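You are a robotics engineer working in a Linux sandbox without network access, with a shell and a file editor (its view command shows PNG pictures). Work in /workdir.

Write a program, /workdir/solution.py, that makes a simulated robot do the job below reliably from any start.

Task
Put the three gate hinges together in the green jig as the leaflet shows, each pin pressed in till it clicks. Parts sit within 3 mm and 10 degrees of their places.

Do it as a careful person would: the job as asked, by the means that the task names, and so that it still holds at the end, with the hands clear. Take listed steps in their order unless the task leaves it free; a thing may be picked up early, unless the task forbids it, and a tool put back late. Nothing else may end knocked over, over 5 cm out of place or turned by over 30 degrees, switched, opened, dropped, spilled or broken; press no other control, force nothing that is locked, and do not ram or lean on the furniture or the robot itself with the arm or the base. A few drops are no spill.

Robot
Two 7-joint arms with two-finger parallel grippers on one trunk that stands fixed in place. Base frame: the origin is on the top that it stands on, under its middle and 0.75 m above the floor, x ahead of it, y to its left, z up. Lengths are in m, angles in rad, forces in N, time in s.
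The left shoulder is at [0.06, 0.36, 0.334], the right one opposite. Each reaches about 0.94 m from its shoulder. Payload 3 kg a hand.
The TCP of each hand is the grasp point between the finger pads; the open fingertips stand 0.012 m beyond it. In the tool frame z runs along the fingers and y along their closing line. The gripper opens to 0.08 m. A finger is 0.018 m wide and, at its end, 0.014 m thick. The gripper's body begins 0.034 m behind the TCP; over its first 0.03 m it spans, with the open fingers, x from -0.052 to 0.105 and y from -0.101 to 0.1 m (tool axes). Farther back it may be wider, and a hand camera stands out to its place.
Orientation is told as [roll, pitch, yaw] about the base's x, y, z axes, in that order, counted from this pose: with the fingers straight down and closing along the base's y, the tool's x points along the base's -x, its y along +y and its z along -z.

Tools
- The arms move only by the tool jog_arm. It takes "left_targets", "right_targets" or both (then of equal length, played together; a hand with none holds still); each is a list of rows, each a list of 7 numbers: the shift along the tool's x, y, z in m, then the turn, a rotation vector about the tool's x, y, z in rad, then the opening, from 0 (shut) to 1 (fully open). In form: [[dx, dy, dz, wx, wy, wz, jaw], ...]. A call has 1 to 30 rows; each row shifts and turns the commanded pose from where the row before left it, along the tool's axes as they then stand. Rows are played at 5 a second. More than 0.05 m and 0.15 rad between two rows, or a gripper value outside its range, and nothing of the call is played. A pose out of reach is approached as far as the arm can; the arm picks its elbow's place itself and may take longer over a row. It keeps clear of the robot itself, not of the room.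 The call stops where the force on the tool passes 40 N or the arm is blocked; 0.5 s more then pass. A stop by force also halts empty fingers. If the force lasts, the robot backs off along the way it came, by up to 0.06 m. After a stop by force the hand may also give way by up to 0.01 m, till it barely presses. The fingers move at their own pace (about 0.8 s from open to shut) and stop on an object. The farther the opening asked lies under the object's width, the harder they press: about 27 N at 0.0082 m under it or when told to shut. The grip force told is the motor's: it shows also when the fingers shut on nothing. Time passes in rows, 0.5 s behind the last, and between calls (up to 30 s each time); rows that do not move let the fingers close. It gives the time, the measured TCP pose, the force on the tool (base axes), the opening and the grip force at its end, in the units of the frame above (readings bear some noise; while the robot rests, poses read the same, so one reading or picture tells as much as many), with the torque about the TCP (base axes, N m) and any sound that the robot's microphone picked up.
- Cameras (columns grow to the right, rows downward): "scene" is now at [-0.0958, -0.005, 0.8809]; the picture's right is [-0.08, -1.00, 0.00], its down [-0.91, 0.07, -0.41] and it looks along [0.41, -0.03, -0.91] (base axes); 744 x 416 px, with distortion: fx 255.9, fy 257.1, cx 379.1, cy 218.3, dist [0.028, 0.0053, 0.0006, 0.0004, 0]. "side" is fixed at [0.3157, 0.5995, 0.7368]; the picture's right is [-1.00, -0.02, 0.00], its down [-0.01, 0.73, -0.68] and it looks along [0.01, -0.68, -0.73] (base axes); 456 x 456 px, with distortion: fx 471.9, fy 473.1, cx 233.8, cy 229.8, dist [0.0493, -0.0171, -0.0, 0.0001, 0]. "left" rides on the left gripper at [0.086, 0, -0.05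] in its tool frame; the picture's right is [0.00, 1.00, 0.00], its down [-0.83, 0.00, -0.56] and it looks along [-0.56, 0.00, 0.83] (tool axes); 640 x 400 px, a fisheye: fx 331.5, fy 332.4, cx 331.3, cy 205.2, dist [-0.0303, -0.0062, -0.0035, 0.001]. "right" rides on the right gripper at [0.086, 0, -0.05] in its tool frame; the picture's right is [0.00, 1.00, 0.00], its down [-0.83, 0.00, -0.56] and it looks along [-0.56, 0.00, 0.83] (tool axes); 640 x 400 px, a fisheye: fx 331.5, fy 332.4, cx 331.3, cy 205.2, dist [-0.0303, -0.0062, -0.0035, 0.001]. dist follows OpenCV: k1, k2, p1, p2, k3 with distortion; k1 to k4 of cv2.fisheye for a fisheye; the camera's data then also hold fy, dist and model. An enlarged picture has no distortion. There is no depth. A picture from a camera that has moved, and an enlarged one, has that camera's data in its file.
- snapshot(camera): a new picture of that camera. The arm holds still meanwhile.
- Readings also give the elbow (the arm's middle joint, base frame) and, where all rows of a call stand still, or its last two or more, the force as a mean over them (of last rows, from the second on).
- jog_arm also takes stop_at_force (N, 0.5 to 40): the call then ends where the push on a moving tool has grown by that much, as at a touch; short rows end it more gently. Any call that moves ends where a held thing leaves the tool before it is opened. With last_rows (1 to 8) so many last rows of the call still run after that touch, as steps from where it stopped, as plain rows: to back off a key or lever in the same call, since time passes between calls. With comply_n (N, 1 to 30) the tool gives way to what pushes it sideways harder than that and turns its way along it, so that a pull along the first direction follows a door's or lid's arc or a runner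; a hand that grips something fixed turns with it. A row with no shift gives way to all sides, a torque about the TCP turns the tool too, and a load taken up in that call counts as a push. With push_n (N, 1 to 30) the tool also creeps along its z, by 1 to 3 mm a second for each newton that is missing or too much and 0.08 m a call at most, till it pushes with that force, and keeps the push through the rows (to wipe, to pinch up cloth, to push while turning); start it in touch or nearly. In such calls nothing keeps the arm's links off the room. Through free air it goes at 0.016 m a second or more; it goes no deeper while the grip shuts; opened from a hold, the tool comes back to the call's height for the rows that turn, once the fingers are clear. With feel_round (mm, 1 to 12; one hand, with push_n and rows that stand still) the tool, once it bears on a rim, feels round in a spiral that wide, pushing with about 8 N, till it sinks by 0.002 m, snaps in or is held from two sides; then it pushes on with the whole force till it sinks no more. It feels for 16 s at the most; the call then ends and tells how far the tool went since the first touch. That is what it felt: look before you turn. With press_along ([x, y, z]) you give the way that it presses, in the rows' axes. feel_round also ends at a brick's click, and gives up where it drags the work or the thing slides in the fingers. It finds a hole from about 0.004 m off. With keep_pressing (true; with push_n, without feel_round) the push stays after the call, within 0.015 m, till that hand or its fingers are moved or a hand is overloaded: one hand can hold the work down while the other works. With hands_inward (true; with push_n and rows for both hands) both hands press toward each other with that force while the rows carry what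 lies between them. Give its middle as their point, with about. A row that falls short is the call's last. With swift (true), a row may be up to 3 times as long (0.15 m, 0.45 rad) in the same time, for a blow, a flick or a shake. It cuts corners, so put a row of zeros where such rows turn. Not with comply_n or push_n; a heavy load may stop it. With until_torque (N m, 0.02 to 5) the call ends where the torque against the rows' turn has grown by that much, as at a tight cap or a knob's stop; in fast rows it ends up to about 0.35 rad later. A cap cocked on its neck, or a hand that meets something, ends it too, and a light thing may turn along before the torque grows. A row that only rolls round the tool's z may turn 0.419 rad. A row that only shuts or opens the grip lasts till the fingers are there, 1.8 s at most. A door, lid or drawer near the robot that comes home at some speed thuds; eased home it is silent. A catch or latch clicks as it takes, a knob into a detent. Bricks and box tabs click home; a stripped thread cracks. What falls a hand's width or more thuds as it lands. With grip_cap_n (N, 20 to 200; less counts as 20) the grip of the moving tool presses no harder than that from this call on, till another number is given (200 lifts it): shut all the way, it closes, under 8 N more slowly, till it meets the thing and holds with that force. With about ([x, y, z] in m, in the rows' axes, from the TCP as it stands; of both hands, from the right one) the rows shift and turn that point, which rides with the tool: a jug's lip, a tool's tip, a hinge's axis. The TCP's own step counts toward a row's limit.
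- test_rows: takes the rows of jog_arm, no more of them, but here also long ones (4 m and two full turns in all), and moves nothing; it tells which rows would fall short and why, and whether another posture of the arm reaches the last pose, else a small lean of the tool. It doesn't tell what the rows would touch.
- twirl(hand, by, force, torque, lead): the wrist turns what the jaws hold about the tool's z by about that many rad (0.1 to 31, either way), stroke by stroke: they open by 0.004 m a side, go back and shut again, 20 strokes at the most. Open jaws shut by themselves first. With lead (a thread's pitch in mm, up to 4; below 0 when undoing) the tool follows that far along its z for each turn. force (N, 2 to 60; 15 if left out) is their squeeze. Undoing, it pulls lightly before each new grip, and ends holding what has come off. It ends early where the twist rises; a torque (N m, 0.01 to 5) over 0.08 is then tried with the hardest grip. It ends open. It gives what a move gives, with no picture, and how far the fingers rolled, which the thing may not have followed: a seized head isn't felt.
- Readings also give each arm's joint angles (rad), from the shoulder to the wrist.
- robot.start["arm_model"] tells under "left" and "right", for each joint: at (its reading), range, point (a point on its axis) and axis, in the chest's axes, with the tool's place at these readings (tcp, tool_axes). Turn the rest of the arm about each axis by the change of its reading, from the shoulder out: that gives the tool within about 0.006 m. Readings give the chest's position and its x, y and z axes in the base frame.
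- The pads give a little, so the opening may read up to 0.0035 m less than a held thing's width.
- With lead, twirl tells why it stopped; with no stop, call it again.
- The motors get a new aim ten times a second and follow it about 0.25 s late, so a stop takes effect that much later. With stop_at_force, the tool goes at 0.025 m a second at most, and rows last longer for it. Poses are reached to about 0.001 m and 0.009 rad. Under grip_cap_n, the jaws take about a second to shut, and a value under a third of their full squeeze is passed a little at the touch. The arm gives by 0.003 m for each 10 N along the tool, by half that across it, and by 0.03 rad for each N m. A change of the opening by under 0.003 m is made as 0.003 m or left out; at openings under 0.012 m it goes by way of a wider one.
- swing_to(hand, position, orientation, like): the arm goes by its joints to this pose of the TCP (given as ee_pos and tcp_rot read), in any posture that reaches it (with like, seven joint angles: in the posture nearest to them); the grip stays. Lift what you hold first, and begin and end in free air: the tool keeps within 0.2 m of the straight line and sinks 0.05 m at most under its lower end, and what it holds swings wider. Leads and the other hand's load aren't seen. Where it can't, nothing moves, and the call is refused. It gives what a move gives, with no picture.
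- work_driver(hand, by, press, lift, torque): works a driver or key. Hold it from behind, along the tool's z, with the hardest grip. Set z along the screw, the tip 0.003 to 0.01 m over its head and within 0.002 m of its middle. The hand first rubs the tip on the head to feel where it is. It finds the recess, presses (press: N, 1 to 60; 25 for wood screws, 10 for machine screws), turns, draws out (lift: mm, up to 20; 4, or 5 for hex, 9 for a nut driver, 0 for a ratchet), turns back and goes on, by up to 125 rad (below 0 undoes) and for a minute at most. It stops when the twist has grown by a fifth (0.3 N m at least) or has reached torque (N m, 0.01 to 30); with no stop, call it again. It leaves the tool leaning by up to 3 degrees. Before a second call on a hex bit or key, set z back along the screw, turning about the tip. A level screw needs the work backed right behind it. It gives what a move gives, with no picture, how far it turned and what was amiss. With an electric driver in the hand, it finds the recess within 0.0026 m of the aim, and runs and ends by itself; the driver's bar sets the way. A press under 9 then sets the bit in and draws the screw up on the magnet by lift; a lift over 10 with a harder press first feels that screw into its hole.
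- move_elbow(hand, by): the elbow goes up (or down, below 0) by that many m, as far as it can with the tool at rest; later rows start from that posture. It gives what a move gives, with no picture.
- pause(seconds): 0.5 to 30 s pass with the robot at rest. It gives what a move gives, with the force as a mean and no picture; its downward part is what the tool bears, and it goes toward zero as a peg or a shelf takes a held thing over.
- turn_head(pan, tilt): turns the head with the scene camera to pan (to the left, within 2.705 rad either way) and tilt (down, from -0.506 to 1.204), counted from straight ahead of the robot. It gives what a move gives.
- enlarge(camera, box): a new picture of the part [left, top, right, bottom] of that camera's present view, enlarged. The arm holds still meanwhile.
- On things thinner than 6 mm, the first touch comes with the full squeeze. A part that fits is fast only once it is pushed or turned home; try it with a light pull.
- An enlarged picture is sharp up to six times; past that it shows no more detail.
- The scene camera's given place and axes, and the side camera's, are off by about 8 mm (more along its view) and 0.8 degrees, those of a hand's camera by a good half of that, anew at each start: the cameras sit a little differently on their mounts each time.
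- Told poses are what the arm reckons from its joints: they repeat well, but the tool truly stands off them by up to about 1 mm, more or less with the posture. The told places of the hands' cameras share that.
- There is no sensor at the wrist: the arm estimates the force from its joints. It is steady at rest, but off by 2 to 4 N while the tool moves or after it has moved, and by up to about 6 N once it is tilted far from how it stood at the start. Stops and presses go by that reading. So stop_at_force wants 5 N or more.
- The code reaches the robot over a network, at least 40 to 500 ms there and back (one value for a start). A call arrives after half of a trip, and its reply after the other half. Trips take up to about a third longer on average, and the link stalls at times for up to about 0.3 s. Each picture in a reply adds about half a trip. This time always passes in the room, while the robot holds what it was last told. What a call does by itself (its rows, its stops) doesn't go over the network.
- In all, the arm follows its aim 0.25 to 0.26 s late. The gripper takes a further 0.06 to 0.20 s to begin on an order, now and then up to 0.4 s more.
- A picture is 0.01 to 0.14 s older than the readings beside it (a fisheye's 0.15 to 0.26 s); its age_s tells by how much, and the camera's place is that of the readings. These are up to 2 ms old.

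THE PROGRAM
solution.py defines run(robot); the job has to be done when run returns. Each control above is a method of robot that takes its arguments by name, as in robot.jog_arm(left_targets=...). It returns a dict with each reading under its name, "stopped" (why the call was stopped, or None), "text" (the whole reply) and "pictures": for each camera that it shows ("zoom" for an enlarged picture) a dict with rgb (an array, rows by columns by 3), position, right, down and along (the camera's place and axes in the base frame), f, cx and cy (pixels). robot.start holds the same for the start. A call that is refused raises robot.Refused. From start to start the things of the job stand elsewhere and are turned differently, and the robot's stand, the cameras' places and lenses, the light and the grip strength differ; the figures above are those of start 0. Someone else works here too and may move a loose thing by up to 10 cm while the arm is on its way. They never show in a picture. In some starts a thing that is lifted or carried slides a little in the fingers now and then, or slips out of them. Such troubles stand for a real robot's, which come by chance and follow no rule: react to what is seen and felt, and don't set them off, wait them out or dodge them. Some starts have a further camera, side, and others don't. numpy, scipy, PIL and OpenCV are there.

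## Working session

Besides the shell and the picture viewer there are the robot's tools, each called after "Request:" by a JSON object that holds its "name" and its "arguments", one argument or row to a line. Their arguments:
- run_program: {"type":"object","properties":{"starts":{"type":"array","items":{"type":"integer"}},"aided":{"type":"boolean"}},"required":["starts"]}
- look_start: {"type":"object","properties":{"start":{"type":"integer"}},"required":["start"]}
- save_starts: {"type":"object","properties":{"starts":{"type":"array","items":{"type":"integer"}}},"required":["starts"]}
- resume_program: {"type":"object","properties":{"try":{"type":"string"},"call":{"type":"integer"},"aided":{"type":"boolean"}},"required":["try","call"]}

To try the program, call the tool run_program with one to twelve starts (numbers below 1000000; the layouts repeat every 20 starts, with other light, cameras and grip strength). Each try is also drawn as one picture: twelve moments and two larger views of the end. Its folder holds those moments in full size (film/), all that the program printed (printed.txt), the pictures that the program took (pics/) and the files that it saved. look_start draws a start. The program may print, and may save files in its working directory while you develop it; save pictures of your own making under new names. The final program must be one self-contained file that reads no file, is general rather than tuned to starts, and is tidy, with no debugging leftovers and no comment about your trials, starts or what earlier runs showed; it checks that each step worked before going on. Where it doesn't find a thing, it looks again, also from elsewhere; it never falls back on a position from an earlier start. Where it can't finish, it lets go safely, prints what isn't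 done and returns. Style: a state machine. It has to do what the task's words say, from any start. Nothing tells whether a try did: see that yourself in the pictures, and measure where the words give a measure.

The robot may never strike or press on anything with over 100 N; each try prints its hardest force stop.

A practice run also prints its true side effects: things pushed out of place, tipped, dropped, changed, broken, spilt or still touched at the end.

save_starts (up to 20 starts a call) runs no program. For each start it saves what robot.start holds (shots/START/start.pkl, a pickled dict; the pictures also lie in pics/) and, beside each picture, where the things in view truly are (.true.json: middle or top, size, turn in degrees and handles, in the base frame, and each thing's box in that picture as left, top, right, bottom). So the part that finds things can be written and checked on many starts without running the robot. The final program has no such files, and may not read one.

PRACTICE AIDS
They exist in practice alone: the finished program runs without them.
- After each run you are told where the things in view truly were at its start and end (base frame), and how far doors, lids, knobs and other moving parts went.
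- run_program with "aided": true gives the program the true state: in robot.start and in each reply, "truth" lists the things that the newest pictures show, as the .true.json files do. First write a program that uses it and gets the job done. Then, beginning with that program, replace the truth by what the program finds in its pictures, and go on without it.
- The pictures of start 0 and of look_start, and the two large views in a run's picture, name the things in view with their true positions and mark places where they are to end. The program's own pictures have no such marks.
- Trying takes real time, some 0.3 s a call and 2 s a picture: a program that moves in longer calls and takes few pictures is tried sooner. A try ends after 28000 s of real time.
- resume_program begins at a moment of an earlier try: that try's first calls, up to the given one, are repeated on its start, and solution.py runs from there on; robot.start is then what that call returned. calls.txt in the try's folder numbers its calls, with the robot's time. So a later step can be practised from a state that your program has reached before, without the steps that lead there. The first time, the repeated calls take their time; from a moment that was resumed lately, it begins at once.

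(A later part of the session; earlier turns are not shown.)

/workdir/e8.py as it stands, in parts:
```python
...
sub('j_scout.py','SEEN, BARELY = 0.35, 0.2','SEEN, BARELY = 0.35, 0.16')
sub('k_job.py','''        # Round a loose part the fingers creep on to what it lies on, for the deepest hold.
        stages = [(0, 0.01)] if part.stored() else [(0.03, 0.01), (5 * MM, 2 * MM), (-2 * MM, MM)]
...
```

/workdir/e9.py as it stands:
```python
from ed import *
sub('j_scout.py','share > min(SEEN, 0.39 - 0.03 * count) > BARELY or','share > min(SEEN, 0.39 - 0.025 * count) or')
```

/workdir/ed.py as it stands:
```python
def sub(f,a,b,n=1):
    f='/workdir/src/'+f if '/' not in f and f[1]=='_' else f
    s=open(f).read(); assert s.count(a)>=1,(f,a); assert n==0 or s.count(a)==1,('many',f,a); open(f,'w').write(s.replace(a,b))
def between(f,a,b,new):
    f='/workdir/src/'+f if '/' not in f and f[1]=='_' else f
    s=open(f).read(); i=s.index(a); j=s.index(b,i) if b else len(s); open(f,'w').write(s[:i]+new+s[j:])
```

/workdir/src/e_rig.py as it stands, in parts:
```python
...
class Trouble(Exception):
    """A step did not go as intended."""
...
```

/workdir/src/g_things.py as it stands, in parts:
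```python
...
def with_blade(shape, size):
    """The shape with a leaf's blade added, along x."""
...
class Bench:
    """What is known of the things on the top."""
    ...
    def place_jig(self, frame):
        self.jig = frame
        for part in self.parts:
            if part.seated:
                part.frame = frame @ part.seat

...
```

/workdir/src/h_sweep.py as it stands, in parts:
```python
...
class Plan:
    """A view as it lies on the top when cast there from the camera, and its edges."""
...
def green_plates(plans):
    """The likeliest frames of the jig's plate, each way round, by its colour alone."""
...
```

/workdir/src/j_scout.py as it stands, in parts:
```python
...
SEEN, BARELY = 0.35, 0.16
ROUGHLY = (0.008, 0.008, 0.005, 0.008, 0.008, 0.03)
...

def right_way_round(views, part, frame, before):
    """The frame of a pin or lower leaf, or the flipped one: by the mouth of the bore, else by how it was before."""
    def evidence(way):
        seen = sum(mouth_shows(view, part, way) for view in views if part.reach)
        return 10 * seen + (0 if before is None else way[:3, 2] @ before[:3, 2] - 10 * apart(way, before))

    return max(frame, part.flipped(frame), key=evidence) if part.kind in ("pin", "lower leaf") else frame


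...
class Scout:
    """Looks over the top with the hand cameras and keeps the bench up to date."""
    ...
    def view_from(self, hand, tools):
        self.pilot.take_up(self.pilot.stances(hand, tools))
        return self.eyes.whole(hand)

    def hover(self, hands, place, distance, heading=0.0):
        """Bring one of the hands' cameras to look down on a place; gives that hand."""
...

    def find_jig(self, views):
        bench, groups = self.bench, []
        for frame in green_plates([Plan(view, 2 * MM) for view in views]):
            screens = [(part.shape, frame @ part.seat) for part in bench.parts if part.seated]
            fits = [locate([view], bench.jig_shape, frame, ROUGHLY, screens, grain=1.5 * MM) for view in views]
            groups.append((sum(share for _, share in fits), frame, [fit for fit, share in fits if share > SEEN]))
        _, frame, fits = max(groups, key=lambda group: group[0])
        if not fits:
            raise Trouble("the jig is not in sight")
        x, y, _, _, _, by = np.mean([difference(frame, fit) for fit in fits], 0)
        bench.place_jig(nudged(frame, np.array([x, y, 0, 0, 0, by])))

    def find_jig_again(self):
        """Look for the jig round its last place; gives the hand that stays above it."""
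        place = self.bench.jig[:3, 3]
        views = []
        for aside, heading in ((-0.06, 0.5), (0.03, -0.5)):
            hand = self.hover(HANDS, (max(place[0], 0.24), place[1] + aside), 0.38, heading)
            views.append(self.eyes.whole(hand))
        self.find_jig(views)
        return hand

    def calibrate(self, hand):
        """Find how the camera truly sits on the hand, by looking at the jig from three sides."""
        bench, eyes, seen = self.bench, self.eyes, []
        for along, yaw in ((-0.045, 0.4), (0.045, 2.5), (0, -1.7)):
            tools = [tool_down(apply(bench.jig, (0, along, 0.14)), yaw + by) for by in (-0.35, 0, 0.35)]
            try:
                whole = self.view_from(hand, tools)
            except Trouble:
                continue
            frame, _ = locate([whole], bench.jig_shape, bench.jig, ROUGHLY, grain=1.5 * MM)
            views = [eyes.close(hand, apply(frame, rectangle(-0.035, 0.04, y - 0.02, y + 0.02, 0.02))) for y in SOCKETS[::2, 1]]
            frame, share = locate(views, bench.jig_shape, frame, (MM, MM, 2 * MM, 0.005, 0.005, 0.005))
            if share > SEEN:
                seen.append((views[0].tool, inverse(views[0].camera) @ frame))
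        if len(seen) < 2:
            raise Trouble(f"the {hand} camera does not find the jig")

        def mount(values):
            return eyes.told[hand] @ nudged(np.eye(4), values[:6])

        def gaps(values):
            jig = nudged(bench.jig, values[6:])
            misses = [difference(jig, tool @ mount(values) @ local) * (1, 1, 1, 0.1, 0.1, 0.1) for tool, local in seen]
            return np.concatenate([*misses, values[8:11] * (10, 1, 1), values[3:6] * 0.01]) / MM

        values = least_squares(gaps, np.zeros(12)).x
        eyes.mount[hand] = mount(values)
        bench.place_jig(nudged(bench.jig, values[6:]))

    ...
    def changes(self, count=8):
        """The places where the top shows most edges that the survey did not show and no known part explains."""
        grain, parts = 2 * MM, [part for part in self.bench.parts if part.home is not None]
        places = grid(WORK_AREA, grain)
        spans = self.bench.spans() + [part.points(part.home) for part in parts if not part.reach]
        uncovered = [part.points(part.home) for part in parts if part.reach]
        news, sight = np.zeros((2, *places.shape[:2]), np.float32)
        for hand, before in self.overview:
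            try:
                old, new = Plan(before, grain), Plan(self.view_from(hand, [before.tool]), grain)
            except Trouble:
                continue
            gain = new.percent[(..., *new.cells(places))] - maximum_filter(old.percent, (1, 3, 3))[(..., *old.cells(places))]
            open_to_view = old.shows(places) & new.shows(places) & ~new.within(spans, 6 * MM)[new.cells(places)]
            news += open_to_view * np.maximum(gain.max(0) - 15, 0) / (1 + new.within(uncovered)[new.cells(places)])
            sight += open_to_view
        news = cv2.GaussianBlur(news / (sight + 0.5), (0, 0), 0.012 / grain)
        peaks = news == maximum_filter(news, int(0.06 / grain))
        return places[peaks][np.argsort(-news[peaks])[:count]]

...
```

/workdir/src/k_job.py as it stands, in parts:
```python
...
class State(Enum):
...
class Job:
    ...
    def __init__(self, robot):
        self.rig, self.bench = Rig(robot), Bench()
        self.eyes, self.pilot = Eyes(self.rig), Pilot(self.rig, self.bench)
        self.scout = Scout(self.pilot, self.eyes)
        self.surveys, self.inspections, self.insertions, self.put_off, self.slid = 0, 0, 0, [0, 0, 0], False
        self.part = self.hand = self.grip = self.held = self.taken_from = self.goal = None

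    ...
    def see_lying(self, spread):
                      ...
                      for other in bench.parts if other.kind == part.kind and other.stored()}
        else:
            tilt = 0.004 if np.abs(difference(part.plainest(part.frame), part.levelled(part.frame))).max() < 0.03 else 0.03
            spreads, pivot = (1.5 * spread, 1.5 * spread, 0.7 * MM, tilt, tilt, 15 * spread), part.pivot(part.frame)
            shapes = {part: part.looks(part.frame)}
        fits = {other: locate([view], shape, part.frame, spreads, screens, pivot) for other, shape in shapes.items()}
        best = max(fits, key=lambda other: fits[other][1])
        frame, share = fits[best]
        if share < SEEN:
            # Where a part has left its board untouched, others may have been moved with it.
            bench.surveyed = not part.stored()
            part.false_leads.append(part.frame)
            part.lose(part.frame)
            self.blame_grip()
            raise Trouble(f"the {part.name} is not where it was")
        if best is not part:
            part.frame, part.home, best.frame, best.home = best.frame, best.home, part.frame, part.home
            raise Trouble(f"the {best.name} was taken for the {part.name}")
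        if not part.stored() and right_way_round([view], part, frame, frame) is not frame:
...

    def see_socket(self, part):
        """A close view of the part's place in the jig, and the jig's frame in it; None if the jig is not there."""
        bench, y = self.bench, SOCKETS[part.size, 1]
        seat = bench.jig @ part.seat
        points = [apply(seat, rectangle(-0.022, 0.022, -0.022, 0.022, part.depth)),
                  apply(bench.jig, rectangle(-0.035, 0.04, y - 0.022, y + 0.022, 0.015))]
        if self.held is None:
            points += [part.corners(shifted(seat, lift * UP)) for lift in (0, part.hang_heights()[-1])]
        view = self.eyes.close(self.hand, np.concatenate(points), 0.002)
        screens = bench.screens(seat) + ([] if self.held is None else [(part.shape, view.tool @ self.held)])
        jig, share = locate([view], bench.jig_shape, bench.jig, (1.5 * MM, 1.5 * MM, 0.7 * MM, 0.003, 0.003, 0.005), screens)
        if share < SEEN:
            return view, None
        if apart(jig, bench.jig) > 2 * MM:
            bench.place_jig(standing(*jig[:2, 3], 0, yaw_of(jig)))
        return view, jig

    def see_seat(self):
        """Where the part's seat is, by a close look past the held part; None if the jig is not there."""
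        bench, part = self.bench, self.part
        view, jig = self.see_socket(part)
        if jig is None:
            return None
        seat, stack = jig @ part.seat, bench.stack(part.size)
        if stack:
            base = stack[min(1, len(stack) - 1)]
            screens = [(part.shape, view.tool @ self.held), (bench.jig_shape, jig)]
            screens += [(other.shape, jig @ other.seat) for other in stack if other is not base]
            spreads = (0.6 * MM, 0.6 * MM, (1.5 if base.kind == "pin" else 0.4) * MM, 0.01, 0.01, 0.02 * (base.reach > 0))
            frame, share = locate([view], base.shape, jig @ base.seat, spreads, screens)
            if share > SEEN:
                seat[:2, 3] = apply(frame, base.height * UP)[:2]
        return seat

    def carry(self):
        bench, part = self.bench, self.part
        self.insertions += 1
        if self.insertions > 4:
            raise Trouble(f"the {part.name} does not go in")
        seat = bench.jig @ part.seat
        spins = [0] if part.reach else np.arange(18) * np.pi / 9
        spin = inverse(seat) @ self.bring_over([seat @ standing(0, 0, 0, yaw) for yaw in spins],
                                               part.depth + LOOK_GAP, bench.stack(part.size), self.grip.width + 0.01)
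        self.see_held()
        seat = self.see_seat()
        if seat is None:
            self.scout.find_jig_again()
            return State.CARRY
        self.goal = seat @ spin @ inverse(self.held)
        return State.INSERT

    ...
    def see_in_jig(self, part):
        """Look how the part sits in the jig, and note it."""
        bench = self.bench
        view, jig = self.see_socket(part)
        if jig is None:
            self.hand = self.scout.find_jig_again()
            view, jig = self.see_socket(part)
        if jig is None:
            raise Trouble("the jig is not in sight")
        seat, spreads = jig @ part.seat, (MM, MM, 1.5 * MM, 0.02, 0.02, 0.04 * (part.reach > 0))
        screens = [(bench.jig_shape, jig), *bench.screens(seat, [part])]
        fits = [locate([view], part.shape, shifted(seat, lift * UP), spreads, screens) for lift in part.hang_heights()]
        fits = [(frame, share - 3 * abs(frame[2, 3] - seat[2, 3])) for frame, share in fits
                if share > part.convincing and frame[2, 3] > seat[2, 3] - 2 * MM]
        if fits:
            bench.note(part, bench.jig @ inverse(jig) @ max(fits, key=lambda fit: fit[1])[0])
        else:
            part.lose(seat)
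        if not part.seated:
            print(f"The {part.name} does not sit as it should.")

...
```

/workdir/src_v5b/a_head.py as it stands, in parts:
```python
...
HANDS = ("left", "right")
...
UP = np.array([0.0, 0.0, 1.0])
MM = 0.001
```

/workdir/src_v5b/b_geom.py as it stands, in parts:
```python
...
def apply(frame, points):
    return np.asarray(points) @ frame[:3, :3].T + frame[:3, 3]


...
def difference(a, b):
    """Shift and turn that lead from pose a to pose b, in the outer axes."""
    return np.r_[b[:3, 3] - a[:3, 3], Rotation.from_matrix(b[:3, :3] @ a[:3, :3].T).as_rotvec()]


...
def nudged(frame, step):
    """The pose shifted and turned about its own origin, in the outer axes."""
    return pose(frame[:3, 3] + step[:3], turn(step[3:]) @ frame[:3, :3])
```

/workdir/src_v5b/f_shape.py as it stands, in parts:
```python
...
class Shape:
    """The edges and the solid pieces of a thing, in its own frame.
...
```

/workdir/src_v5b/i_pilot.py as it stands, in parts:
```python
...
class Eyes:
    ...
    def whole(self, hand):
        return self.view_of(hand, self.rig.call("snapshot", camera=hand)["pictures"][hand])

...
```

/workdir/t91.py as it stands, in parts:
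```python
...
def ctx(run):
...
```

```bash
cd /workdir && sed -n 60,130p src/i_pilot.py; cat src/h_sweep.py; cat fault1.py; cat ed.py
```

```text
        for _ in range(3):
            if np.abs(self.rig.joints(hand) - joints).max() < 0.03:
                return
            space = Space(hand, self.rig.joints(OTHER[hand]), self.bench.boxes(), extra, boldness=0.5)
            way = space.route(self.rig.joints(hand), joints)
            if way is None:
                raise Trouble(f"the {hand} arm has no free way")
            if all(self.rig.swing(hand, posture) < 0.25 or posture is way[-1] for posture in way):
                return
        raise Trouble(f"the {hand} arm does not follow its way")

    def take_up(self, choices):
        """Go to the first of the stances that the robot accepts."""
        trouble = Trouble("no posture reaches the place")
        for _ in range(5):
            if not choices:
                break
            stance = choices[0]
            try:
                if Space(OTHER[stance.hand], self.rig.joints(stance.hand), [], finger_balls(FULL_OPENING)).slack(stance.park) < 0:
                    self.travel(stance.hand, REST_POSTURES[0])
                self.travel(OTHER[stance.hand], stance.park)
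                self.travel(stance.hand, stance.joints)
                if self.rig.reaches(stance.hand, stance.tool):
                    self.rig.call("pause", seconds=0.5)
                    return stance
            except Slipped:
                raise
            except Trouble as error:
                trouble = error
            choices = [other for other in choices if np.abs(other.joints - stance.joints).max() > 0.3]
        raise trouble


class Eyes:
    """The hand cameras."""

    def __init__(self, rig):
        pictures = rig.robot.start["pictures"]
        self.rig, self.told = rig, {hand: inverse(rig.tool(hand)) @ camera_pose(pictures[hand]) for hand in HANDS}
        self.mount = dict(self.told)
        self.lens = {hand: self.view_of(hand, pictures[hand]) for hand in HANDS}

    def view_of(self, hand, picture):
        return View(picture, self.told[hand], self.mount[hand], self.rig.opening(hand))

    def part_of(self, hand, box):
        return self.view_of(hand, self.rig.call("enlarge", camera=hand, box=[int(value) for value in box])["pictures"]["zoom"])

    def tiles(self, hand, side=150):
        """Enlarged views of the middle of the picture, above the fingers."""
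        left = self.lens[hand].centre[0] - 1.5 * side
        return [self.part_of(hand, (left + i * side, j * side, left + (i + 1) * side, (j + 1) * side))
                for i, j in product(range(3), range(2))]

    def whole(self, hand):
        return self.view_of(hand, self.rig.call("snapshot", camera=hand)["pictures"][hand])

    def close(self, hand, points, margin=0.006):
        """An enlarged view of the points, with a margin round them."""
        lens = self.lens[hand]
        points = np.reshape(points, (-1, 1, 3)) + margin * np.r_[np.eye(3), -np.eye(3)]
        pixels = lens.pixels(apply(inverse(self.rig.tool(hand) @ self.mount[hand]), points.reshape(-1, 3)))
        low, high = np.clip(pixels.min(0), 0, lens.size), np.clip(pixels.max(0), 0, lens.size)
        half = np.clip((high - low).max() / 2, 54, lens.size.min() / 2)
        middle = np.clip((low + high) / 2, half, lens.size - half)
        return self.part_of(hand, (*(middle - half), *(middle + half)))


# ---------------------------------------------------------------- searching the top

WORK_AREA = np.array([(0.04, -0.62), (0.58, 0.54)])


def around(place, reach):
    return np.clip([place[:2] - reach, place[:2] + reach], *WORK_AREA)


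def grid(area, grain):
    x, y = (np.arange(low, high + grain, grain) for low, high in area.T)
    return np.stack(np.broadcast_arrays(x[:, None], y, 0.0), -1)


class Plan:
    """A view as it lies on the top when cast there from the camera, and its edges."""

    def __init__(self, view, grain, margin=0.12):
        self.view, self.eye, self.grain = view, view.camera[:3, 3], grain
        area = WORK_AREA + ((-margin,), (margin,))
        coarse = grid(area, 0.01)
        shown = coarse[self.project(coarse)[1], :2]
        area = np.array([shown.min(0) - 0.01, shown.max(0) + 0.01] if len(shown) else [area[0], area[0] + 0.03])
        self.corner, coarse = area[0], grid(area, 4 * grain)
        pixels, self.shown = self.project(grid(area, grain))
        eye, rays = view.mount[:3, 3], apply(inverse(view.tool), coarse.reshape(-1, 3)) - view.mount[:3, 3]
        hidden = gripper_shape(view.opening).hides(eye + 0.17 * unit(rays), eye, 0.003).reshape(coarse.shape[:2])
        self.shown &= ~np.kron(hidden, np.ones((4, 4), bool))[:self.shown.shape[0], :self.shown.shape[1]]
        image = sample(cv2.GaussianBlur(view.image, (0, 0), 0.3 * max(1.0, grain * view.focal[0] / self.eye[2])), pixels)
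        self.image, self.percent = image.astype(np.uint8), np.rint(100 * edge_maps(image) * self.shown).astype(np.int8)

    def project(self, places):
        points = apply(inverse(self.view.camera), places)
        pixels = self.view.pixels(points)
        return pixels, self.view.holds(pixels) & (unit(points)[..., 2] > 0.55)

    def cast(self, points):
        """Rows and columns of the plan on which points fall."""
        stretch = self.eye[2] / np.maximum(self.eye[2] - points[..., 2:], 0.02)
        return (self.eye[:2] + stretch * (points - self.eye)[..., :2] - self.corner) / self.grain

    def cells(self, points):
        cells = np.clip(self.cast(points) + 0.5, 0, np.array(self.shown.shape) - 1).astype(int)
        return cells[..., 0], cells[..., 1]

    def shows(self, points):
        return self.shown[self.cells(points)]

    def covers(self, area):
        places = grid(area, 0.02)
        return self.shows(np.r_[places, places + 0.06 * UP]).any()

    def within(self, spans, margin=3 * MM):
        """Which cells lie within the outline of any of the sets of points."""
        covered = np.zeros(self.shown.shape, np.uint8)
        for points in spans:
            cv2.fillConvexPoly(covered, cv2.convexHull(np.rint(self.cast(points)[:, ::-1]).astype(np.int32)), 1)
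        return cv2.dilate(covered, None, iterations=round(margin / self.grain)) > 0

    def layers(self, points, ways):
        """Which of the edge maps suits each edge point."""
        way = self.cast(points + 0.1 * MM * ways) - self.cast(points)
        return np.round(np.arctan2(-way[..., 1], way[..., 0]) * DIRECTIONS / np.pi).astype(int) % DIRECTIONS

    def tally(self, shape, frame, dx, dy, most=100):
        """For the shape at each shift from frame: how well its edges are borne out, and what share is in sight."""
        eye = apply(inverse(frame), self.eye)
        points, ways = shape.outline(eye)
        seen = np.flatnonzero(~shape.hides(points, eye, -0.1 * MM))
        seen = seen[np.linspace(0, len(seen) - 1, min(most, len(seen))).astype(int)]
        places = apply(frame, points[seen])
        cells, layer = self.cast(places), self.layers(places, ways[seen] @ frame[:3, :3].T)
        rate = (self.cast(places + (1, 0, 0)) - cells)[:, :1]
        rows, columns = (np.clip(cells[:, i, None] + rate * shift + 0.5, 0, self.shown.shape[i] - 1).astype(int)
                         for i, shift in enumerate((dx, dy)))
        total = np.zeros((len(dx), len(dy)), np.int16)
        for index, down, across in zip(layer, rows, columns):
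            total += self.percent[index].take(down, 0).take(across, 1)
        sights = [self.shown.take(down, 0).take(across, 1).view(np.uint8) for down, across in zip(rows[::9], columns[::9])]
        return total / np.float32(100 * len(seen)), sum(sights) / np.float32(len(sights))


def sweep(plans, shape, rests, area, count, tile=0.09, possible=lambda frame: True):
    """The likeliest frames of a shape that lies like one of the rests, shifted to anywhere in the area."""
    grain, found = plans[0].grain, []
    xs, ys = (np.array_split(np.arange(low, high + 1e-6, grain), 1 + int((high - low) / tile)) for low, high in area.T)
    for x, y in product(xs, ys):
        middle = np.array([x.mean(), y.mean(), 0])
        near = [plan for plan in plans if plan.covers(np.array([(x[0], y[0]), (x[-1], y[-1])]) + ((-0.02,), (0.02,)))]
        for rest in rests if near else []:
            merit, sight = np.sum([plan.tally(shape, shifted(rest, middle), x - middle[0], y - middle[1]) for plan in near], 0)
            merit /= sight + 0.7
            peaks = np.argwhere(merit == cv2.dilate(merit, np.ones((7, 7))))
            for i, j in peaks[np.argsort(-merit[tuple(peaks.T)])[:3]]:
                found.append((merit[i, j], rest, (x[i], y[j], 0)))
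    result = []
    for merit, rest, shift in sorted(found, key=lambda each: -each[0])[:60 * count]:
        frame = shifted(rest, shift)
        new = all(np.abs(difference(frame, other) / ((0.008,) * 3 + (0.5,) * 3)).max() > 1 for _, other in result)
        if new and possible(frame):
            result.append((merit, frame))
        if len(result) == count:
            break
    return result


def blade_yaws(plans, size, frame, count=2):
    """The likeliest directions of a blade whose barrel stands at the frame."""
    yaws, edges = np.radians(np.arange(0, 360, 1.5)), np.concatenate(with_blade(Shape(), size).edges)
    points, ways = (edges[:, i:i + 3] @ transposed(about_z(yaws)) for i in (0, 3))
    points = points + frame[:3, 3]
    merit = sum(plan.percent[(plan.layers(points, ways), *plan.cells(points))].mean(1) for plan in plans)
    merit = merit / (0.7 + sum(plan.shows(points).mean(1) for plan in plans))
    peaks = np.flatnonzero(merit == maximum_filter1d(merit, 7, mode="wrap"))
    return yaws[peaks[np.argsort(-merit[peaks])[:count]]]


def confirm(plans, shape, frame, spreads, screens=()):
    """How well the views, each by itself, show a shape near a frame (0 to 1), and where they put it."""
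    steps, weights, count = [np.zeros(6)], [1.0], 40
    for plan in plans:
        trace = Trace(plan.view, shape, frame, screens) if plan.covers(around(frame[:3, 3], 0.05)) else None
        if trace and len(trace.points) >= 20:
            into = inverse(plan.view.camera)
            step, share = settle([trace], lambda values: [into @ nudged(frame, values)], np.zeros(6), np.maximum(spreads, 1e-6))
            steps.append(step)
            weights.append(share * len(trace.points))
            count += len(trace.points)
    return sum(weights) / count, nudged(frame, np.average(steps, 0, weights))


def green_plates(plans):
    """The likeliest frames of the jig's plate, each way round, by its colour alone."""
    grain, middle = 2.5 * MM, np.r_[WORK_AREA.mean(0), PLATE_TOP]
    places, found = grid(np.array([(-0.65, -0.65), (0.65, 0.65)]), grain), []
    green, sight = np.zeros((2, *places.shape[:2]), np.float32)
    for plan in plans:
        colour, shown = sample(plan.image, plan.cast(places + middle)[..., ::-1]) + 10, plan.shows(places + middle)
        green += shown * np.clip(1 - colour[..., ::2].max(2) / colour[..., 1], 0, 0.25)
        sight += shown
    green, size = green / np.maximum(sight, 1), (2 * JIG_HALF[::-1] / grain).astype(int) | 1
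    for yaw in np.radians(np.arange(0, 180, 2)):
        turned = sample(green, (places @ about_z(yaw).T - places[0, 0])[..., 1::-1] / grain)
        merit = 2 * cv2.boxFilter(turned, -1, size, normalize=False) - cv2.boxFilter(turned, -1, size + 8, normalize=False)
        best = np.unravel_index(merit.argmax(), merit.shape)
        found.append((merit[best], *(middle + about_z(yaw) @ places[best])[:2], yaw))
    _, x, y, yaw = max(found)
    return [standing(x, y, 0, yaw + half_turn) for half_turn in (0, np.pi)]

_done=set()
def _once(tag):
    if tag in _done: return False
    _done.add(tag); print('!! FAULT',tag,_JOB.rig.robot.n); return True
_ap,_ca,_ph=Job.approach,Job.carry,Job.press_home
def _approach(self):
    p,b=self.part,self.bench
    if p.name=='medium lower leaf' and _once('leaf moved'): p.frame=p.home=shifted(p.frame,(-.02,-.035,0))@standing(0,0,0,.3)
    if p.name=='small pin' and _once('pin flipped'): p.frame=p.lost_at=p.flipped(p.frame)
    if p.name=='medium pin' and _once('board moved'): b.shift_board(PIN_BOARD,np.array([.04,-.04,0]))
    return _ap(self)
def _carry2(self):
    p,b=self.part,self.bench
    if p.name=='large lower leaf' and _once('jig moved'): b.place_jig(nudged(b.jig,np.array([.02,.05,0,0,0,.2])))
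    if p.name in('small washer','medium upper leaf') and _once('set down '+p.name): raise Trouble('forced')
    if p.name=='large upper leaf' and _once('jig pitch'): b.place_jig(b.jig@standing(0,.085,0))
    return _ca(self)
def _press(self,f):
    if self.part.name=='large pin' and _once('no press'): return
    return _ph(self,f)
Job.approach,Job.carry,Job.press_home=_approach,_carry2,_press
def sub(f,a,b,n=1):
    f='/workdir/src/'+f if '/' not in f and f[1]=='_' else f
    s=open(f).read(); assert s.count(a)>=1,(f,a); assert n==0 or s.count(a)==1,('many',f,a); open(f,'w').write(s.replace(a,b))
def between(f,a,b,new):
    f='/workdir/src/'+f if '/' not in f and f[1]=='_' else f
    s=open(f).read(); i=s.index(a); j=s.index(b,i) if b else len(s); open(f,'w').write(s[:i]+new+s[j:])
```

```bash
cd /workdir && cp -r src src_v6a && cat > e1.py <<'E'
from ed import *
between('j_scout.py','    def find_jig(self, views):','    def calibrate(self, hand):','''    def find_jig(self, views):
        """Find the jig by its colour, then by its edges. Its two ways round look much alike once it is full."""
        bench, groups = self.bench, []
        for frame in green_plates([Plan(view, 2 * MM) for view in views]):
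            screens = [(part.shape, frame @ part.seat) for part in bench.parts if part.seated]
            fits = [locate([view], bench.jig_shape, frame, ROUGHLY, screens, grain=1.5 * MM) for view in views]
            as_before = 0.2 * frame[:3, 0] @ bench.jig[:3, 0] if screens else 0.0
            groups.append((sum(share for _, share in fits) + as_before, frame, fits))
        _, frame, fits = max(groups, key=lambda group: group[0])
        best = max(share for _, share in fits)
        if best < 0.25:
            raise Trouble("the jig is not in sight")
        x, y, _, _, _, by = np.mean([difference(frame, fit) for fit, share in fits if share > min(SEEN, 0.9 * best)], 0)
        bench.place_jig(nudged(frame, np.array([x, y, 0, 0, 0, by])))

    def overview_again(self):
        """The survey's views that can be had again, each with the new one."""
        for hand, before in self.overview:
            try:
                yield before, self.view_from(hand, [before.tool])
            except Slipped:
                raise
            except Trouble:
                continue

    def find_jig_again(self):
        self.find_jig([view for _, view in self.overview_again()] or [self.eyes.whole(hand) for hand in HANDS])

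''')
sub('j_scout.py','''        for hand, before in self.overview:
            try:
                old, new = Plan(before, grain), Plan(self.view_from(hand, [before.tool]), grain)
            except Trouble:
                continue
''','''        for views in self.overview_again():
            old, new = (Plan(view, grain) for view in views)
''')
sub('k_job.py','''            self.hand = self.scout.find_jig_again()
            view, jig''','''            self.scout.find_jig_again()
            self.hand = self.scout.hover(HANDS, bench.jig[:3, 3], 0.36)
            view, jig''')
sub('k_job.py','''        fits = [(frame, share - 3 * abs(frame[2, 3] - seat[2, 3])) for frame, share in fits
                if share > part.convincing and frame[2, 3] > seat[2, 3] - 2 * MM]
''','''        fits = [(frame, share - 3 * abs(frame[2, 3] - seat[2, 3])) for frame, share in fits
                if share > part.convincing and frame[2, 3] > seat[2, 3] - 2 * MM
                and (not part.reach or blade_shows(view, part, frame, screens))]
''')
sub('j_scout.py','''def right_way_round(''','''def blade_shows(view, part, frame, screens):
    """Whether the view shows a leaf's blade by itself: the barrel looks the same however it is turned."""
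    spreads = (0.2 * MM, 0.2 * MM, 0.2 * MM, 0.003, 0.003, 0.02)
    return locate([view], with_blade(Shape(), part.size), frame, spreads, [*screens, (part.core, frame)])[1] > 0.32


def right_way_round(''')
sub('k_job.py','''                seat[:2, 3] = apply(frame, base.height * UP)[:2]
''','''                seat[:2, 3] = apply(frame, base.height * UP)[:2]
            elif self.insertions == 1 and jig_share < 0.42:
                return None
''')
E
cat > t92.py <<'E'
from t91 import *
exec(open('src/j_scout.py').read())
for run in sys.argv[1:]:
    L,t,jig,view=ctx(run); B=Bench(); B.place_jig(jig); P={p.name:p for p in B.parts}; last=0; state=[]
    for line in t.split('\n'):
        m=re.match(r'  \[(\d+)\]',line)
        if m: last=int(m.group(1))
        m=re.match(r'# note (\w+ \w+(?: leaf)?) \[.*\] (True|False)',line)
        if m: state.append((last,m.group(1),m.group(2)=='True'))
    S=[i for i,(n,k,r) in enumerate(L) if n=='snapshot']; pos=lambda i:np.array(list(L[i][2]['pictures'].values())[0]['position'])
    G=[S[j:j+4] for j in range(len(S)-3) if all(np.linalg.norm(pos(S[j+a])-pos(S[a]))<.01 for a in range(4))]
    out=[]
    for g in G[:1]+G[1:][-3:]:
        for p in B.parts: p.seated=False
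        for n,name,s in state:
            if n<g[0]: P[name].seated=s
        B.place_jig(nudged(jig,np.array([.03,.05,0,0,0,.3]))); sc=Scout.__new__(Scout); sc.bench=B; Q=[]
        _l=locate
        def locate(*a,**k):
            f,q=_l(*a,**k); Q.append(q); return f,q
        try: sc.find_jig([view(i) for i in g]); d=difference(jig,B.jig); r='%.1f %.1f %.1f°'%(d[0]*1e3,d[1]*1e3,np.degrees(d[5]))
        except Trouble as e: r=str(e)
        locate=_l; out.append('n%d %s q%.2f/%.2f'%(sum(p.seated for p in B.parts),r,max(Q[:4]),max(Q[4:])))
    print(run,*out,sep=' | ',flush=True)
E
PYTHONPATH=. python3 e1.py; R=$(cd runs; ls -d 028* 029* 030*); export OMP_NUM_THREADS=1; echo $R | xargs -n5 -P2 python3 t92.py; grep -h -B3 -A1 '# see_seat .* q 0.[0-3]' runs/02[3-6]*/printed.txt | grep '^# see_s' | head -20
```

```text
029_start4 | n0 0.1 -0.4 0.1° q0.44/0.27 | n5 -0.4 0.3 -0.0° q0.50/0.32 | n7 -0.6 0.6 -0.1° q0.50/0.30 | n9 -0.8 0.9 -0.0° q0.48/0.30
028_start1 | n0 -1.4 -0.8 -0.1° q0.50/0.33 | n5 -1.4 -0.7 -0.4° q0.52/0.30 | n5 -0.5 -0.7 -0.1° q0.48/0.37 | n8 -0.2 -0.4 -0.2° q0.48/0.37
028_start12 | n0 -1.3 -0.6 -0.1° q0.56/0.27 | n3 -1.1 -0.3 -0.0° q0.61/0.26 | n3 -1.6 -0.2 -0.2° q0.58/0.38 | n4 -0.7 -0.3 -0.0° q0.60/0.26
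029_start7 | n0 -0.8 -0.5 0.1° q0.50/0.28 | n1 -1.0 0.3 -0.0° q0.54/0.29 | n9 -1.5 0.1 -0.1° q0.49/0.29 | n11 -1.0 -0.2 -0.0° q0.56/0.27
028_start2 | n0 0.0 -0.5 -0.2° q0.48/0.33 | n1 1.1 -0.5 -0.3° q0.49/0.31 | n2 0.2 -0.7 -0.2° q0.49/0.28 | n3 0.3 -0.9 -0.2° q0.51/0.27
029_start9 | n0 -2.3 -1.1 -0.4° q0.27/0.44 | n9 -1.4 -0.5 -0.4° q0.30/0.52 | n10 -1.8 -0.2 -0.5° q0.28/0.53 | n10 -1.9 -0.2 -0.4° q0.29/0.52
030_start3 | n0 0.7 0.6 -0.3° q0.49/0.25 | n3 1.1 -0.0 0.2° q0.41/0.26 | n3 0.4 0.1 -0.3° q0.45/0.26
028_start5 | n0 -1.2 0.1 0.1° q0.46/0.27 | n10 -0.7 0.8 0.2° q0.47/0.32 | n10 -0.9 0.6 0.1° q0.51/0.31 | n10 -0.9 0.6 0.1° q0.49/0.32
030_start8 | n0 -0.6 -0.6 -0.2° q0.46/0.28 | n3 -0.1 -0.3 -0.1° q0.47/0.27 | n3 -0.1 -0.2 -0.1° q0.47/0.30 | n3 -0.4 -0.7 -0.1° q0.47/0.31
029_start12 | n0 -2.4 -0.7 0.0° q0.44/0.27 | n5 -0.9 -0.4 0.2° q0.53/0.28 | n5 -1.5 -0.4 0.1° q0.53/0.28 | n8 -1.3 -0.5 0.0° q0.52/0.27
# see_socket [0.0 0.1 -0.0 | 0.0 0.0 -0.0] q 0.50
# see_seat [0.1 0.0 -0.2 | -0.0 0.0 0.0] q 0.12
# see_socket [-0.1 -0.2 0.0 | -0.0 0.0 0.0] q 0.49
# see_seat [-0.0 0.1 -0.3 | -0.0 -0.0 0.0] q 0.09
# see_socket [-0.0 0.2 -0.1 | 0.0 -0.0 -0.0] q 0.59
# see_seat [0.1 0.1 -0.0 | -0.1 0.1 0.0] q 0.15
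# see_socket [0.2 0.1 -0.0 | 0.0 -0.0 -0.0] q 0.59
# see_seat [-0.1 -0.1 0.0 | 0.1 -0.1 0.0] q 0.09
# see_socket [0.1 0.1 -0.1 | 0.0 -0.0 -0.0] q 0.59
# see_seat [-0.0 -0.1 -0.0 | -0.0 0.0 -0.0] q 0.17
# see_socket [0.2 -0.6 -0.2 | 0.0 0.0 0.1] q 0.72
# see_seat [0.0 -0.1 0.1 | 0.1 0.0 -0.0] q 0.16
# see_socket [0.7 -0.0 -0.2 | -0.0 0.0 0.0] q 0.69
# see_seat [0.1 -0.0 -0.1 | 0.0 0.1 -0.0] q 0.08
```

```bash
cd /workdir && grep -h '^# see_socket' runs/02[3-9]*/printed.txt | awk '{print $NF}' | sort -n | awk '{a[NR]=$1} END{print NR; for(i=1;i<=25;i++) printf a[i]" "; print ""; print a[int(NR*.05)],a[int(NR/2)]}'
```

```text
985
0.28 0.40 0.41 0.43 0.44 0.44 0.45 0.45 0.45 0.46 0.46 0.46 0.46 0.46 0.46 0.46 0.46 0.46 0.46 0.47 0.47 0.47 0.47 0.47 0.48 
0.50 0.63
```

```bash
cd /workdir && cat > e2.py <<'E'
from ed import *
old=open('src_v6a/j_scout.py').read(); a=old.index('    def find_jig(self, views):'); b=old.index('    def find_jig_again')
between('j_scout.py','    def find_jig(self, views):','    def overview_again',old[a:b])
sub('k_job.py','''            elif self.insertions == 1 and jig_share < 0.42:
                return None
''','')
sub('k_job.py','''        if share < SEEN:
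            return view, None
''','''        # One socket looks much like the next, so a poor fit counts only once the whole jig has been found again.
        if share < (0.27 if self.jig_sought_for is part else 0.42):
            return view, None
''')
sub('k_job.py','''            self.scout.find_jig_again()
            return State.CARRY''','''            self.seek_jig(part)
            return State.CARRY''')
sub('k_job.py','''            self.scout.find_jig_again()
            self.hand =''','''            self.seek_jig(part)
            self.hand =''')
sub('k_job.py','''    def see_socket(self, part):''','''    def seek_jig(self, part):
        self.scout.find_jig([view for _, view in self.scout.overview_again()] or [self.eyes.whole(self.hand)])
        self.jig_sought_for = part

    def see_socket(self, part):''')
between('j_scout.py','    def find_jig_again','    def calibrate','')
sub('k_job.py','self.taken_from = self.goal = None','self.taken_from = self.goal = self.jig_sought_for = None')
E
PYTHONPATH=. python3 e2.py; grep -n "find_jig_again" src/*.py *.py | grep -v '^e[0-9]\|solution.py' | cut -c1-120; cat src/a_head.py src/b_geom.py src/i_regrip.py; cat spy3.py; cat offsim.py | head -80
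```

```text
"""Assemble three lift-off gate hinges in their jig."""

from collections import namedtuple
from enum import Enum, auto
from itertools import product

import cv2
import numpy as np
from scipy.ndimage import gaussian_filter1d, maximum_filter, maximum_filter1d, minimum_filter1d
from scipy.optimize import least_squares, linear_sum_assignment
from scipy.spatial.transform import Rotation

HANDS = ("left", "right")
OTHER = {"left": "right", "right": "left"}
UP = np.array([0.0, 0.0, 1.0])
MM = 0.001


# ---------------------------------------------------------------- poses

POINTING_DOWN = np.diag([-1.0, 1.0, -1.0])


def unit(v):
    return v / (np.linalg.norm(v, axis=-1, keepdims=True) + 1e-12)


def wrap(angle):
    return (angle + np.pi) % (2 * np.pi) - np.pi


def turn(rotvec):
    return Rotation.from_rotvec(rotvec).as_matrix()


def about_z(angle):
    return turn(np.multiply.outer(angle, UP))


def transposed(m):
    return np.swapaxes(m, -1, -2)


def pose(place=(0, 0, 0), axes=np.eye(3)):
    result = np.eye(4)
    result[:3, :3], result[:3, 3] = axes, place
    return result


def standing(x, y, z, yaw=0.0):
    return pose((x, y, z), about_z(yaw))


def tool_down(place, yaw, pitch=0.0):
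    return pose(place, about_z(yaw) @ POINTING_DOWN @ turn((0, pitch, 0)))


def shifted(frame, by):
    return pose(by) @ frame


def inverse(frame):
    return np.linalg.inv(frame)


def apply(frame, points):
    return np.asarray(points) @ frame[:3, :3].T + frame[:3, 3]


def yaw_of(frame):
    return np.arctan2(frame[1, 0], frame[0, 0])


def lean_of(frame):
    return np.arccos(np.clip(frame[2, 2], -1, 1))


def difference(a, b):
    """Shift and turn that lead from pose a to pose b, in the outer axes."""
    return np.r_[b[:3, 3] - a[:3, 3], Rotation.from_matrix(b[:3, :3] @ a[:3, :3].T).as_rotvec()]


def apart(a, b):
    """The level distance between two frames."""
    return np.linalg.norm(a[:2, 3] - b[:2, 3])


def nudged(frame, step):
    """The pose shifted and turned about its own origin, in the outer axes."""
    return pose(frame[:3, 3] + step[:3], turn(step[3:]) @ frame[:3, :3])


# ---------------------------------------------------------------- grips on parts that are not on their boards

LOOSE_PLAY = 8 * MM
SPARE_AREA = np.array([(0.26, -0.42), (0.52, 0.34)])


def slant(tool):
    return np.pi - lean_of(tool)


class Relief:
    """How high the things stand round a part that lies at a frame, that part included."""

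    def __init__(self, bench, part, frame):
        places = grid(apply(frame, part.middle)[:2] + np.array([[-0.09], [0.09]]), MM)
        self.frame, self.corner, self.points = frame, places[0, 0, :2], part.points(frame)
        floor = self.points[:, 2].min()
        self.heights = np.full(places.shape[:2], floor - 0.5 * MM)
        solids = [(shape, apply(inverse(place), places), place[2, :3])
                  for shape, place in [(part.shape, frame), *bench.solids(frame, [part])]]
        for level, (shape, local, up) in product(np.arange(floor, 0.15, MM), solids):
            self.heights[shape.holds(local + level * up)] = level

    def fitted(self, grip):
        """The grip, raised till the open fingers can come straight down to it; None where too little hold is left."""
        fingers = np.array([(x, side * ((grip.width + LOOSE_PLAY) / 2 / MM + out), z)
                            for z, thickness in ((12, 14), (0, 16), (-12, 20), (-25, 29))
                            for x, out, side in product(range(-9, 10, 3), np.linspace(-1, thickness, 6), (-1, 1))]) * MM
        line, fits = np.linspace(*grip.line, 100), []
        for tool in self.frame @ np.array(grip.tools):
            raises = np.outer(np.arange(0, 0.015, 0.4 * MM), unit(tool[2, :3] * (1, 0, 1)))
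            places = apply(tool, fingers + raises[:, None])
            cells = np.clip((places[..., :2] - self.corner) / MM + 0.5, 0, len(self.heights) - 2).astype(int)
            clear = (places[..., 2] > self.heights[cells[..., 0], cells[..., 1]]).all(1)
            clear &= apply(inverse(tool), self.points)[:, 2].min() - raises[:, 2] > 4 * MM - PALM
            tool = inverse(self.frame) @ tool @ pose(raises[clear.argmax()])
            x, _, z = np.abs(apply(inverse(tool), line)).T
            hold = np.linalg.norm(line[-1] - line[0]) * np.mean((x < FINGER_WIDTH / 2 - MM) & (z < FINGERTIP - MM))
            if clear.any() and hold > 1.5 * MM and slant(self.frame @ tool) < 1:
                fits.append((hold, tool))
        if not fits:
            return None
        most = max(hold for hold, _ in fits)
        return grip._replace(cost=grip.cost + 4 * MM / most, tools=[tool for hold, tool in fits if hold > 0.8 * most])


def spare_places(bench, part, count=12):
    """Places on the bare top with the most room round them."""
    places, found = grid(SPARE_AREA, 0.02).reshape(-1, 3), []
    room = box_gaps(places[:, None] + np.outer((0, 0.15), UP), np.array([0, 0.06]), bench.boxes([part]))
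    for i in np.argsort(-room):
        if room[i] > 0.03 + part.reach / 3 and all(np.linalg.norm(places[i] - other) > 0.07 for other in found):
            found.append(places[i])
    return found[:count]


def handy_to_raise(pilot, part, frames):
    """Those of the frames of a lying part in which a hand gets at it from its top end, to stand it up."""
    relief, lean = Relief(pilot.bench, part, frames[0]), -40 if part.reach else -45
    grips = [relief.fitted(part.grip(0, 0, part.length - 2 * MM, [spin], lean)) for spin in range(0, 360, 5)]
    grip = min(filter(None, grips), key=lambda each: slant(frames[0] @ each.tools[0]), default=None)

    def handy(frame):
        return any(stance.slack > 0.008 for hand in HANDS
                   for stance in pilot.stances(hand, [frame @ grip.tools[0]], LIFT, [part], None))

    return [frame for frame in frames if grip and apart(frame, part.frame) > 0.02 and handy(frame)]


def rolled_up(part, grip):
    """The turn of a round part about its axis that brings the grip to the side of its x."""
    x, y, _ = -grip.tools[0][:3, 2]
    return standing(0, 0, 0, 0.0 if part.reach else -np.arctan2(y, x))


def loose_grips(pilot, part):
    """Lists of grips that get at a part where it lies: to seat it, else to stand it up, else to lay it in the open."""
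    relief, places = Relief(pilot.bench, part, part.frame), spare_places(pilot.bench, part)
    yield list(filter(None, map(relief.fitted, part.grips())))
    odd = list(filter(None, (relief.fitted(grip) for grip in part.odd_grips() if slant(part.frame @ grip.tools[0]) < 1)))
    for lying in (False, True) if places else ():
        grips = []
        for axes in part.stable_axes(lying):
            rests = [part.resting(about_z(yaw) @ axes, place) for place in places for yaw in np.arange(12) * np.pi / 6]
            rests = handy_to_raise(pilot, part, rests) if lying else rests
            for grip in odd if rests else []:
                frames = list(rests @ rolled_up(part, grip))
                before, after = slant(part.frame @ grip.tools[0]), slant(frames[0] @ grip.tools[0])
                if after < 1.25:
                    grips.append(grip._replace(cost=grip.cost + before ** 2 + after, rests=frames))
        yield grips

TNAME={'pin':'hinge pin','washer':'nylon washer','lower leaf':'lower leaf','upper leaf':'upper leaf'}

KEEP_RGB=False
def fling(self,rng):
    """let the held part fall somewhere on its way to the seat"""
    rig,part,hand=self.rig,self.part,self.hand
    tool=rig.tool(hand); to=shifted(self.bench.jig@part.seat@inverse(self.held),(part.depth+LOOK_GAP)*UP)
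    d=to[:3,3]-tool[:3,3]; s=rng.uniform(.1,.95); v=rng.uniform(.01,.04)
    T=shifted(tool,d*s-2*v*unit(d)+rng.normal(size=3)*(.02,.01,0)); T[2,3]=max(T[2,3],tool[2,3])+rng.uniform(0,.03)
    for up in (0,.03,.06,.09):
        try:
            tools=[pose(T[:3,3]+up*UP,about_z(a)@T[:3,:3]) for a in rng.uniform(-1,1,6)]
            sp=Space(hand,rig.joints(OTHER[hand]),self.bench.boxes(),np.r_[finger_balls(.04),self.pilot.load[hand]],1.)
            ch=[c for c in self.pilot.stances(hand,tools,opening=.04)[:20] if sp.slack(glide(hand,c.joints,shifted(c.tool,4*v*unit(d)))[0]).min()>0.002]
            self.pilot.take_up(ch)
            rig.aim[hand]=self.grip.width+.014
            rig.play(hand,rig.rows(hand,[shifted(rig.tool(hand),4*v*unit(d))],v*1.01)); break
        except Trouble as e: print(e)
    rig.set_opening(hand,self.grip.width+.014)
    print('# DROP',part.name,'s %.2f v %.2f'%(s,v*5),rig.tool(hand)[:3,3],'call',self.rig.robot.n)
def _pack(v):
    d=dict(v.__dict__); d['image']=cv2.imencode('.jpg',v.image,[cv2.IMWRITE_JPEG_QUALITY,98,cv2.IMWRITE_JPEG_SAMPLING_FACTOR,cv2.IMWRITE_JPEG_SAMPLING_FACTOR_444])[1]; return d
def draw(view,items,screens=(),up=1):
    im=np.clip(view.image,0,255).astype(np.uint8).copy()
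    if up!=1: im=cv2.resize(im,None,fx=up,fy=up,interpolation=cv2.INTER_CUBIC)
    for shape,frame in items:
        t=Trace(view,shape,frame,screens); loc=inverse(view.camera)@frame
        gap,clear=t.offsets(loc,.2*MM); ok=clear*np.exp(-.5*(gap/max(.6,.15*MM*t.scale))**2)
        for p,o in zip(t.pixels(loc),ok): cv2.circle(im,tuple(int(v*16) for v in (p+.5)*up-.5),20,(0,255,255) if o>.4 else (255,0,0),-1,cv2.LINE_AA,4)
    return im

def _truth(spy,part):
    nm=SIZES[part.size]+' '+TNAME[part.kind]
    for n,k,r in spy.log[:-12:-1]:
        for y in r.get('truth',[]):
            if y['name']==nm: return y
def _tell(spy,part,frame):
    y=_truth(spy,part)
    return ('at%s lean%.0f'%(np.round(apply(frame,part.middle),3),np.degrees(lean_of(frame))) if frame is not None else '')+(' TRUE %s t%d'%(y['centre'],y['tilt']) if y else '')
def _state(bench): return dict(jig=bench.jig,leaflet=bench.leaflet,parts=[(p.frame,p.home,p.seated) for p in bench.parts])
_fallen=fallen
def fallen(bench,part,views,place):
    global locate
    keep,locate=locate,_locate
    try: q,f=_fallen(bench,part,views,place)
    finally: locate=keep
    n=_JOB.rig.robot.n; print('!! look',n,np.round(place[:2],2),'q%.2f'%q,_tell(_JOB.rig.robot,part,f))
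    _pickle.dump(dict(_state(bench),index=bench.parts.index(part),place=place,views=[_pack(v) for v in views],true=_truth(_JOB.rig.robot,part),lost=part.lost_at,fit=(q,f),joints={h:_JOB.rig.joints(h) for h in HANDS}),open('look%04d.pkl'%n,'wb'))
    return q,f
_chg=Scout.changes
def _changes(self):
    vf,got=self.view_from,[]
    self.view_from=lambda *a:(got.append(vf(*a)),got[-1])[1]
    try: r=_chg(self)
    finally: del self.view_from
    print('!! changes',np.round(r[:4,:2],2).tolist())
    _pickle.dump(dict(_state(self.bench),index=self.bench.parts.index(_JOB.part),old=[_pack(v) for _,v in self.overview],new=[_pack(v) for v in got],true=_truth(self.rig.robot,_JOB.part)),open('chg%04d.pkl'%self.rig.robot.n,'wb'))
    return r
Scout.changes=_changes
_init=Job.__init__
def _jinit(self,robot):
    global _JOB
    _JOB=self; _init(self,robot)
Job.__init__=_jinit
_close=Eyes.close
def _eclose(self,*a,**k):
    self.last=_close(self,*a,**k); return self.last
Eyes.close=_eclose
def _shot(job,tag,frame):
    if frame is not None: cv2.imwrite('o%04d_%s.jpg'%(job.rig.robot.n,tag),draw(job.eyes.last,[(job.part.shape,frame)])[...,::-1])
_sl=Job.see_lying
def _see_lying(self,s):
    p=self.part; st=p.stored()
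    try: return _sl(self,s)
    finally:
        if not st: _shot(self,'lying',p.frame if p.frame is not None else p.lost_at); print('# lying',_tell(self.rig.robot,p,p.frame))
Job.see_lying=_see_lying
_sh2=Job.see_held
def _see_held2(self,*a):
    try: return _sh2(self,*a)
    finally:
        if self.grip.rests: f=self.rig.tool(self.hand)@self.held; _shot(self,'held',f); print('# held',_tell(self.rig.robot,self.part,f))
Job.see_held=_see_held2
_cg2=Job.choose_grip
def _choose2(self):
    c=_cg2(self)
    if not self.part.stored(): print('!! grip',self.rig.robot.n,gname(self))
    return c
Job.choose_grip=_choose2
# offline: kinematic run through the whole job, for the planner alone
import glob,sys,time,os
SRC=os.environ.get('SRC','src')
for f in sorted(glob.glob(f'/workdir/{SRC}/[a-k]_*.py')): exec(compile(open(f).read(),f,'exec'))
exec(open('/workdir/devlib.py').read())
from truth import truth,start
def jac(hand,q):
    frames=link_frames(hand,q); axes=frames[:,1:8,:3,2]
    return np.concatenate([np.cross(axes,frames[:,8:,:3,3]-frames[:,1:8,:3,3]),axes],2)
sig=lambda h,q: np.linalg.svd(jac(h,q),compute_uv=False)[:,-1]
class KRig(Rig):
    def __init__(s,st): s.q={h:np.array(st[h+'_joint angles']) for h in HANDS}; s.aim={h:.08 for h in HANDS}; s.sw=[]
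    def joints(s,h): return s.q[h].copy()
    def tool(s,h): return link_frames(h,s.q[h])[0,8]
    def opening(s,h): return s.aim[h]
    def call(s,*a,**k): pass
    def reaches(s,*a): return True
    def set_opening(s,h,o): s.aim[h]=o
    def swing(s,h,q):
        w=np.linspace(s.q[h],q,25); s.sw.append((np.abs(q-s.q[h]).max(),sig(h,w).min(),((w[:,3]>2.8)&(w[:,4]<-1.05)&(w[:,5]>.42)).any())); s.q[h]=np.array(q); return 0.
    def jog(s,h,*goals,**k):
        for g in goals: s.q[h]=glide(h,s.q[h],g)[0,-1]
import pickle
_route=Space.route; HARD=[]
def route(self,a,b,**k):
    t=time.process_time(); w=_route(self,a,b,**k); t=time.process_time()-t
    if os.environ.get('HARD') and (w is None or len(w)>1):
        HARD.append((n,self.__dict__,a,b,w,t)); pickle.dump(HARD,open(os.environ['HARD'],'wb'))
    return w
Space.route=route
for n in map(int,sys.argv[1:]):
    t=truth(n); job=Job.__new__(Job); B=job.bench=Bench(); rig=job.rig=KRig(start(n)); job.pilot=Pilot(rig,B); job.held=None
    B.jig=true_jig(t); B.leaflet=true_leaflet(t); B.surveyed=True; out=[]; t0=time.process_time()
    for h in HANDS: rig.q[h]=REST_POSTURES[0].copy()
    for p in B.parts: p.frame=p.home=true_part(t,p)
    for p in B.parts:
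        job.part=p; tag='%s%d'%(p.kind[0],p.size)
        if p.name=='small washer' and B.room_for_washers()<FOOT_ROOM:
            job.lower=lambda *a: (rig.jog(job.hand,job.goal),True)[1]
            try: job.slide_board(); out.append('slide:'+job.hand[0])
            except Trouble as e: out.append('SLIDE '+str(e))
        for k in range(4):
          try:
            c=job.choose_grip(); h=job.hand; rig.aim[h]=job.grip.width+FINGER_PLAY
            st=job.pilot.take_up(c); rig.jog(h,st.tool); job.held=inverse(st.tool)@p.frame; home=p.frame; p.frame=None
            rig.aim[h]=job.grip.width; rig.jog(h,shifted(st.tool,LIFT*UP)); job.pilot.load[h]=p.balls(job.held)
            seat=B.jig@p.seat
            f=job.bring_over([seat@standing(0,0,0,y) for y in ([0] if p.reach else np.arange(18)*np.pi/9)],p.depth+LOOK_GAP,B.stack(p.size))
            job.forget_load()
            if c[0].slack<.006 or job.grip.cost>.9: out.append('%s:%s%.1f s%.0f'%(tag,job.hand[0],job.grip.cost,c[0].slack*1e3))
            break
          except Trouble as e:
            out.append('%s:!%s'%(tag,str(e)[:28])); job.blame_grip(); p.frame=p.home; job.forget_load()
        p.seated=True; p.frame=B.jig@p.seat
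    S=np.array(rig.sw,float)
    print(n,'%.0fs swings %d len %.0f sing %d famA %d'%(time.process_time()-t0,len(S),S[:,0].sum(),(S[:,1]<.03).sum(),S[:,2].sum()),*out,flush=True)
```

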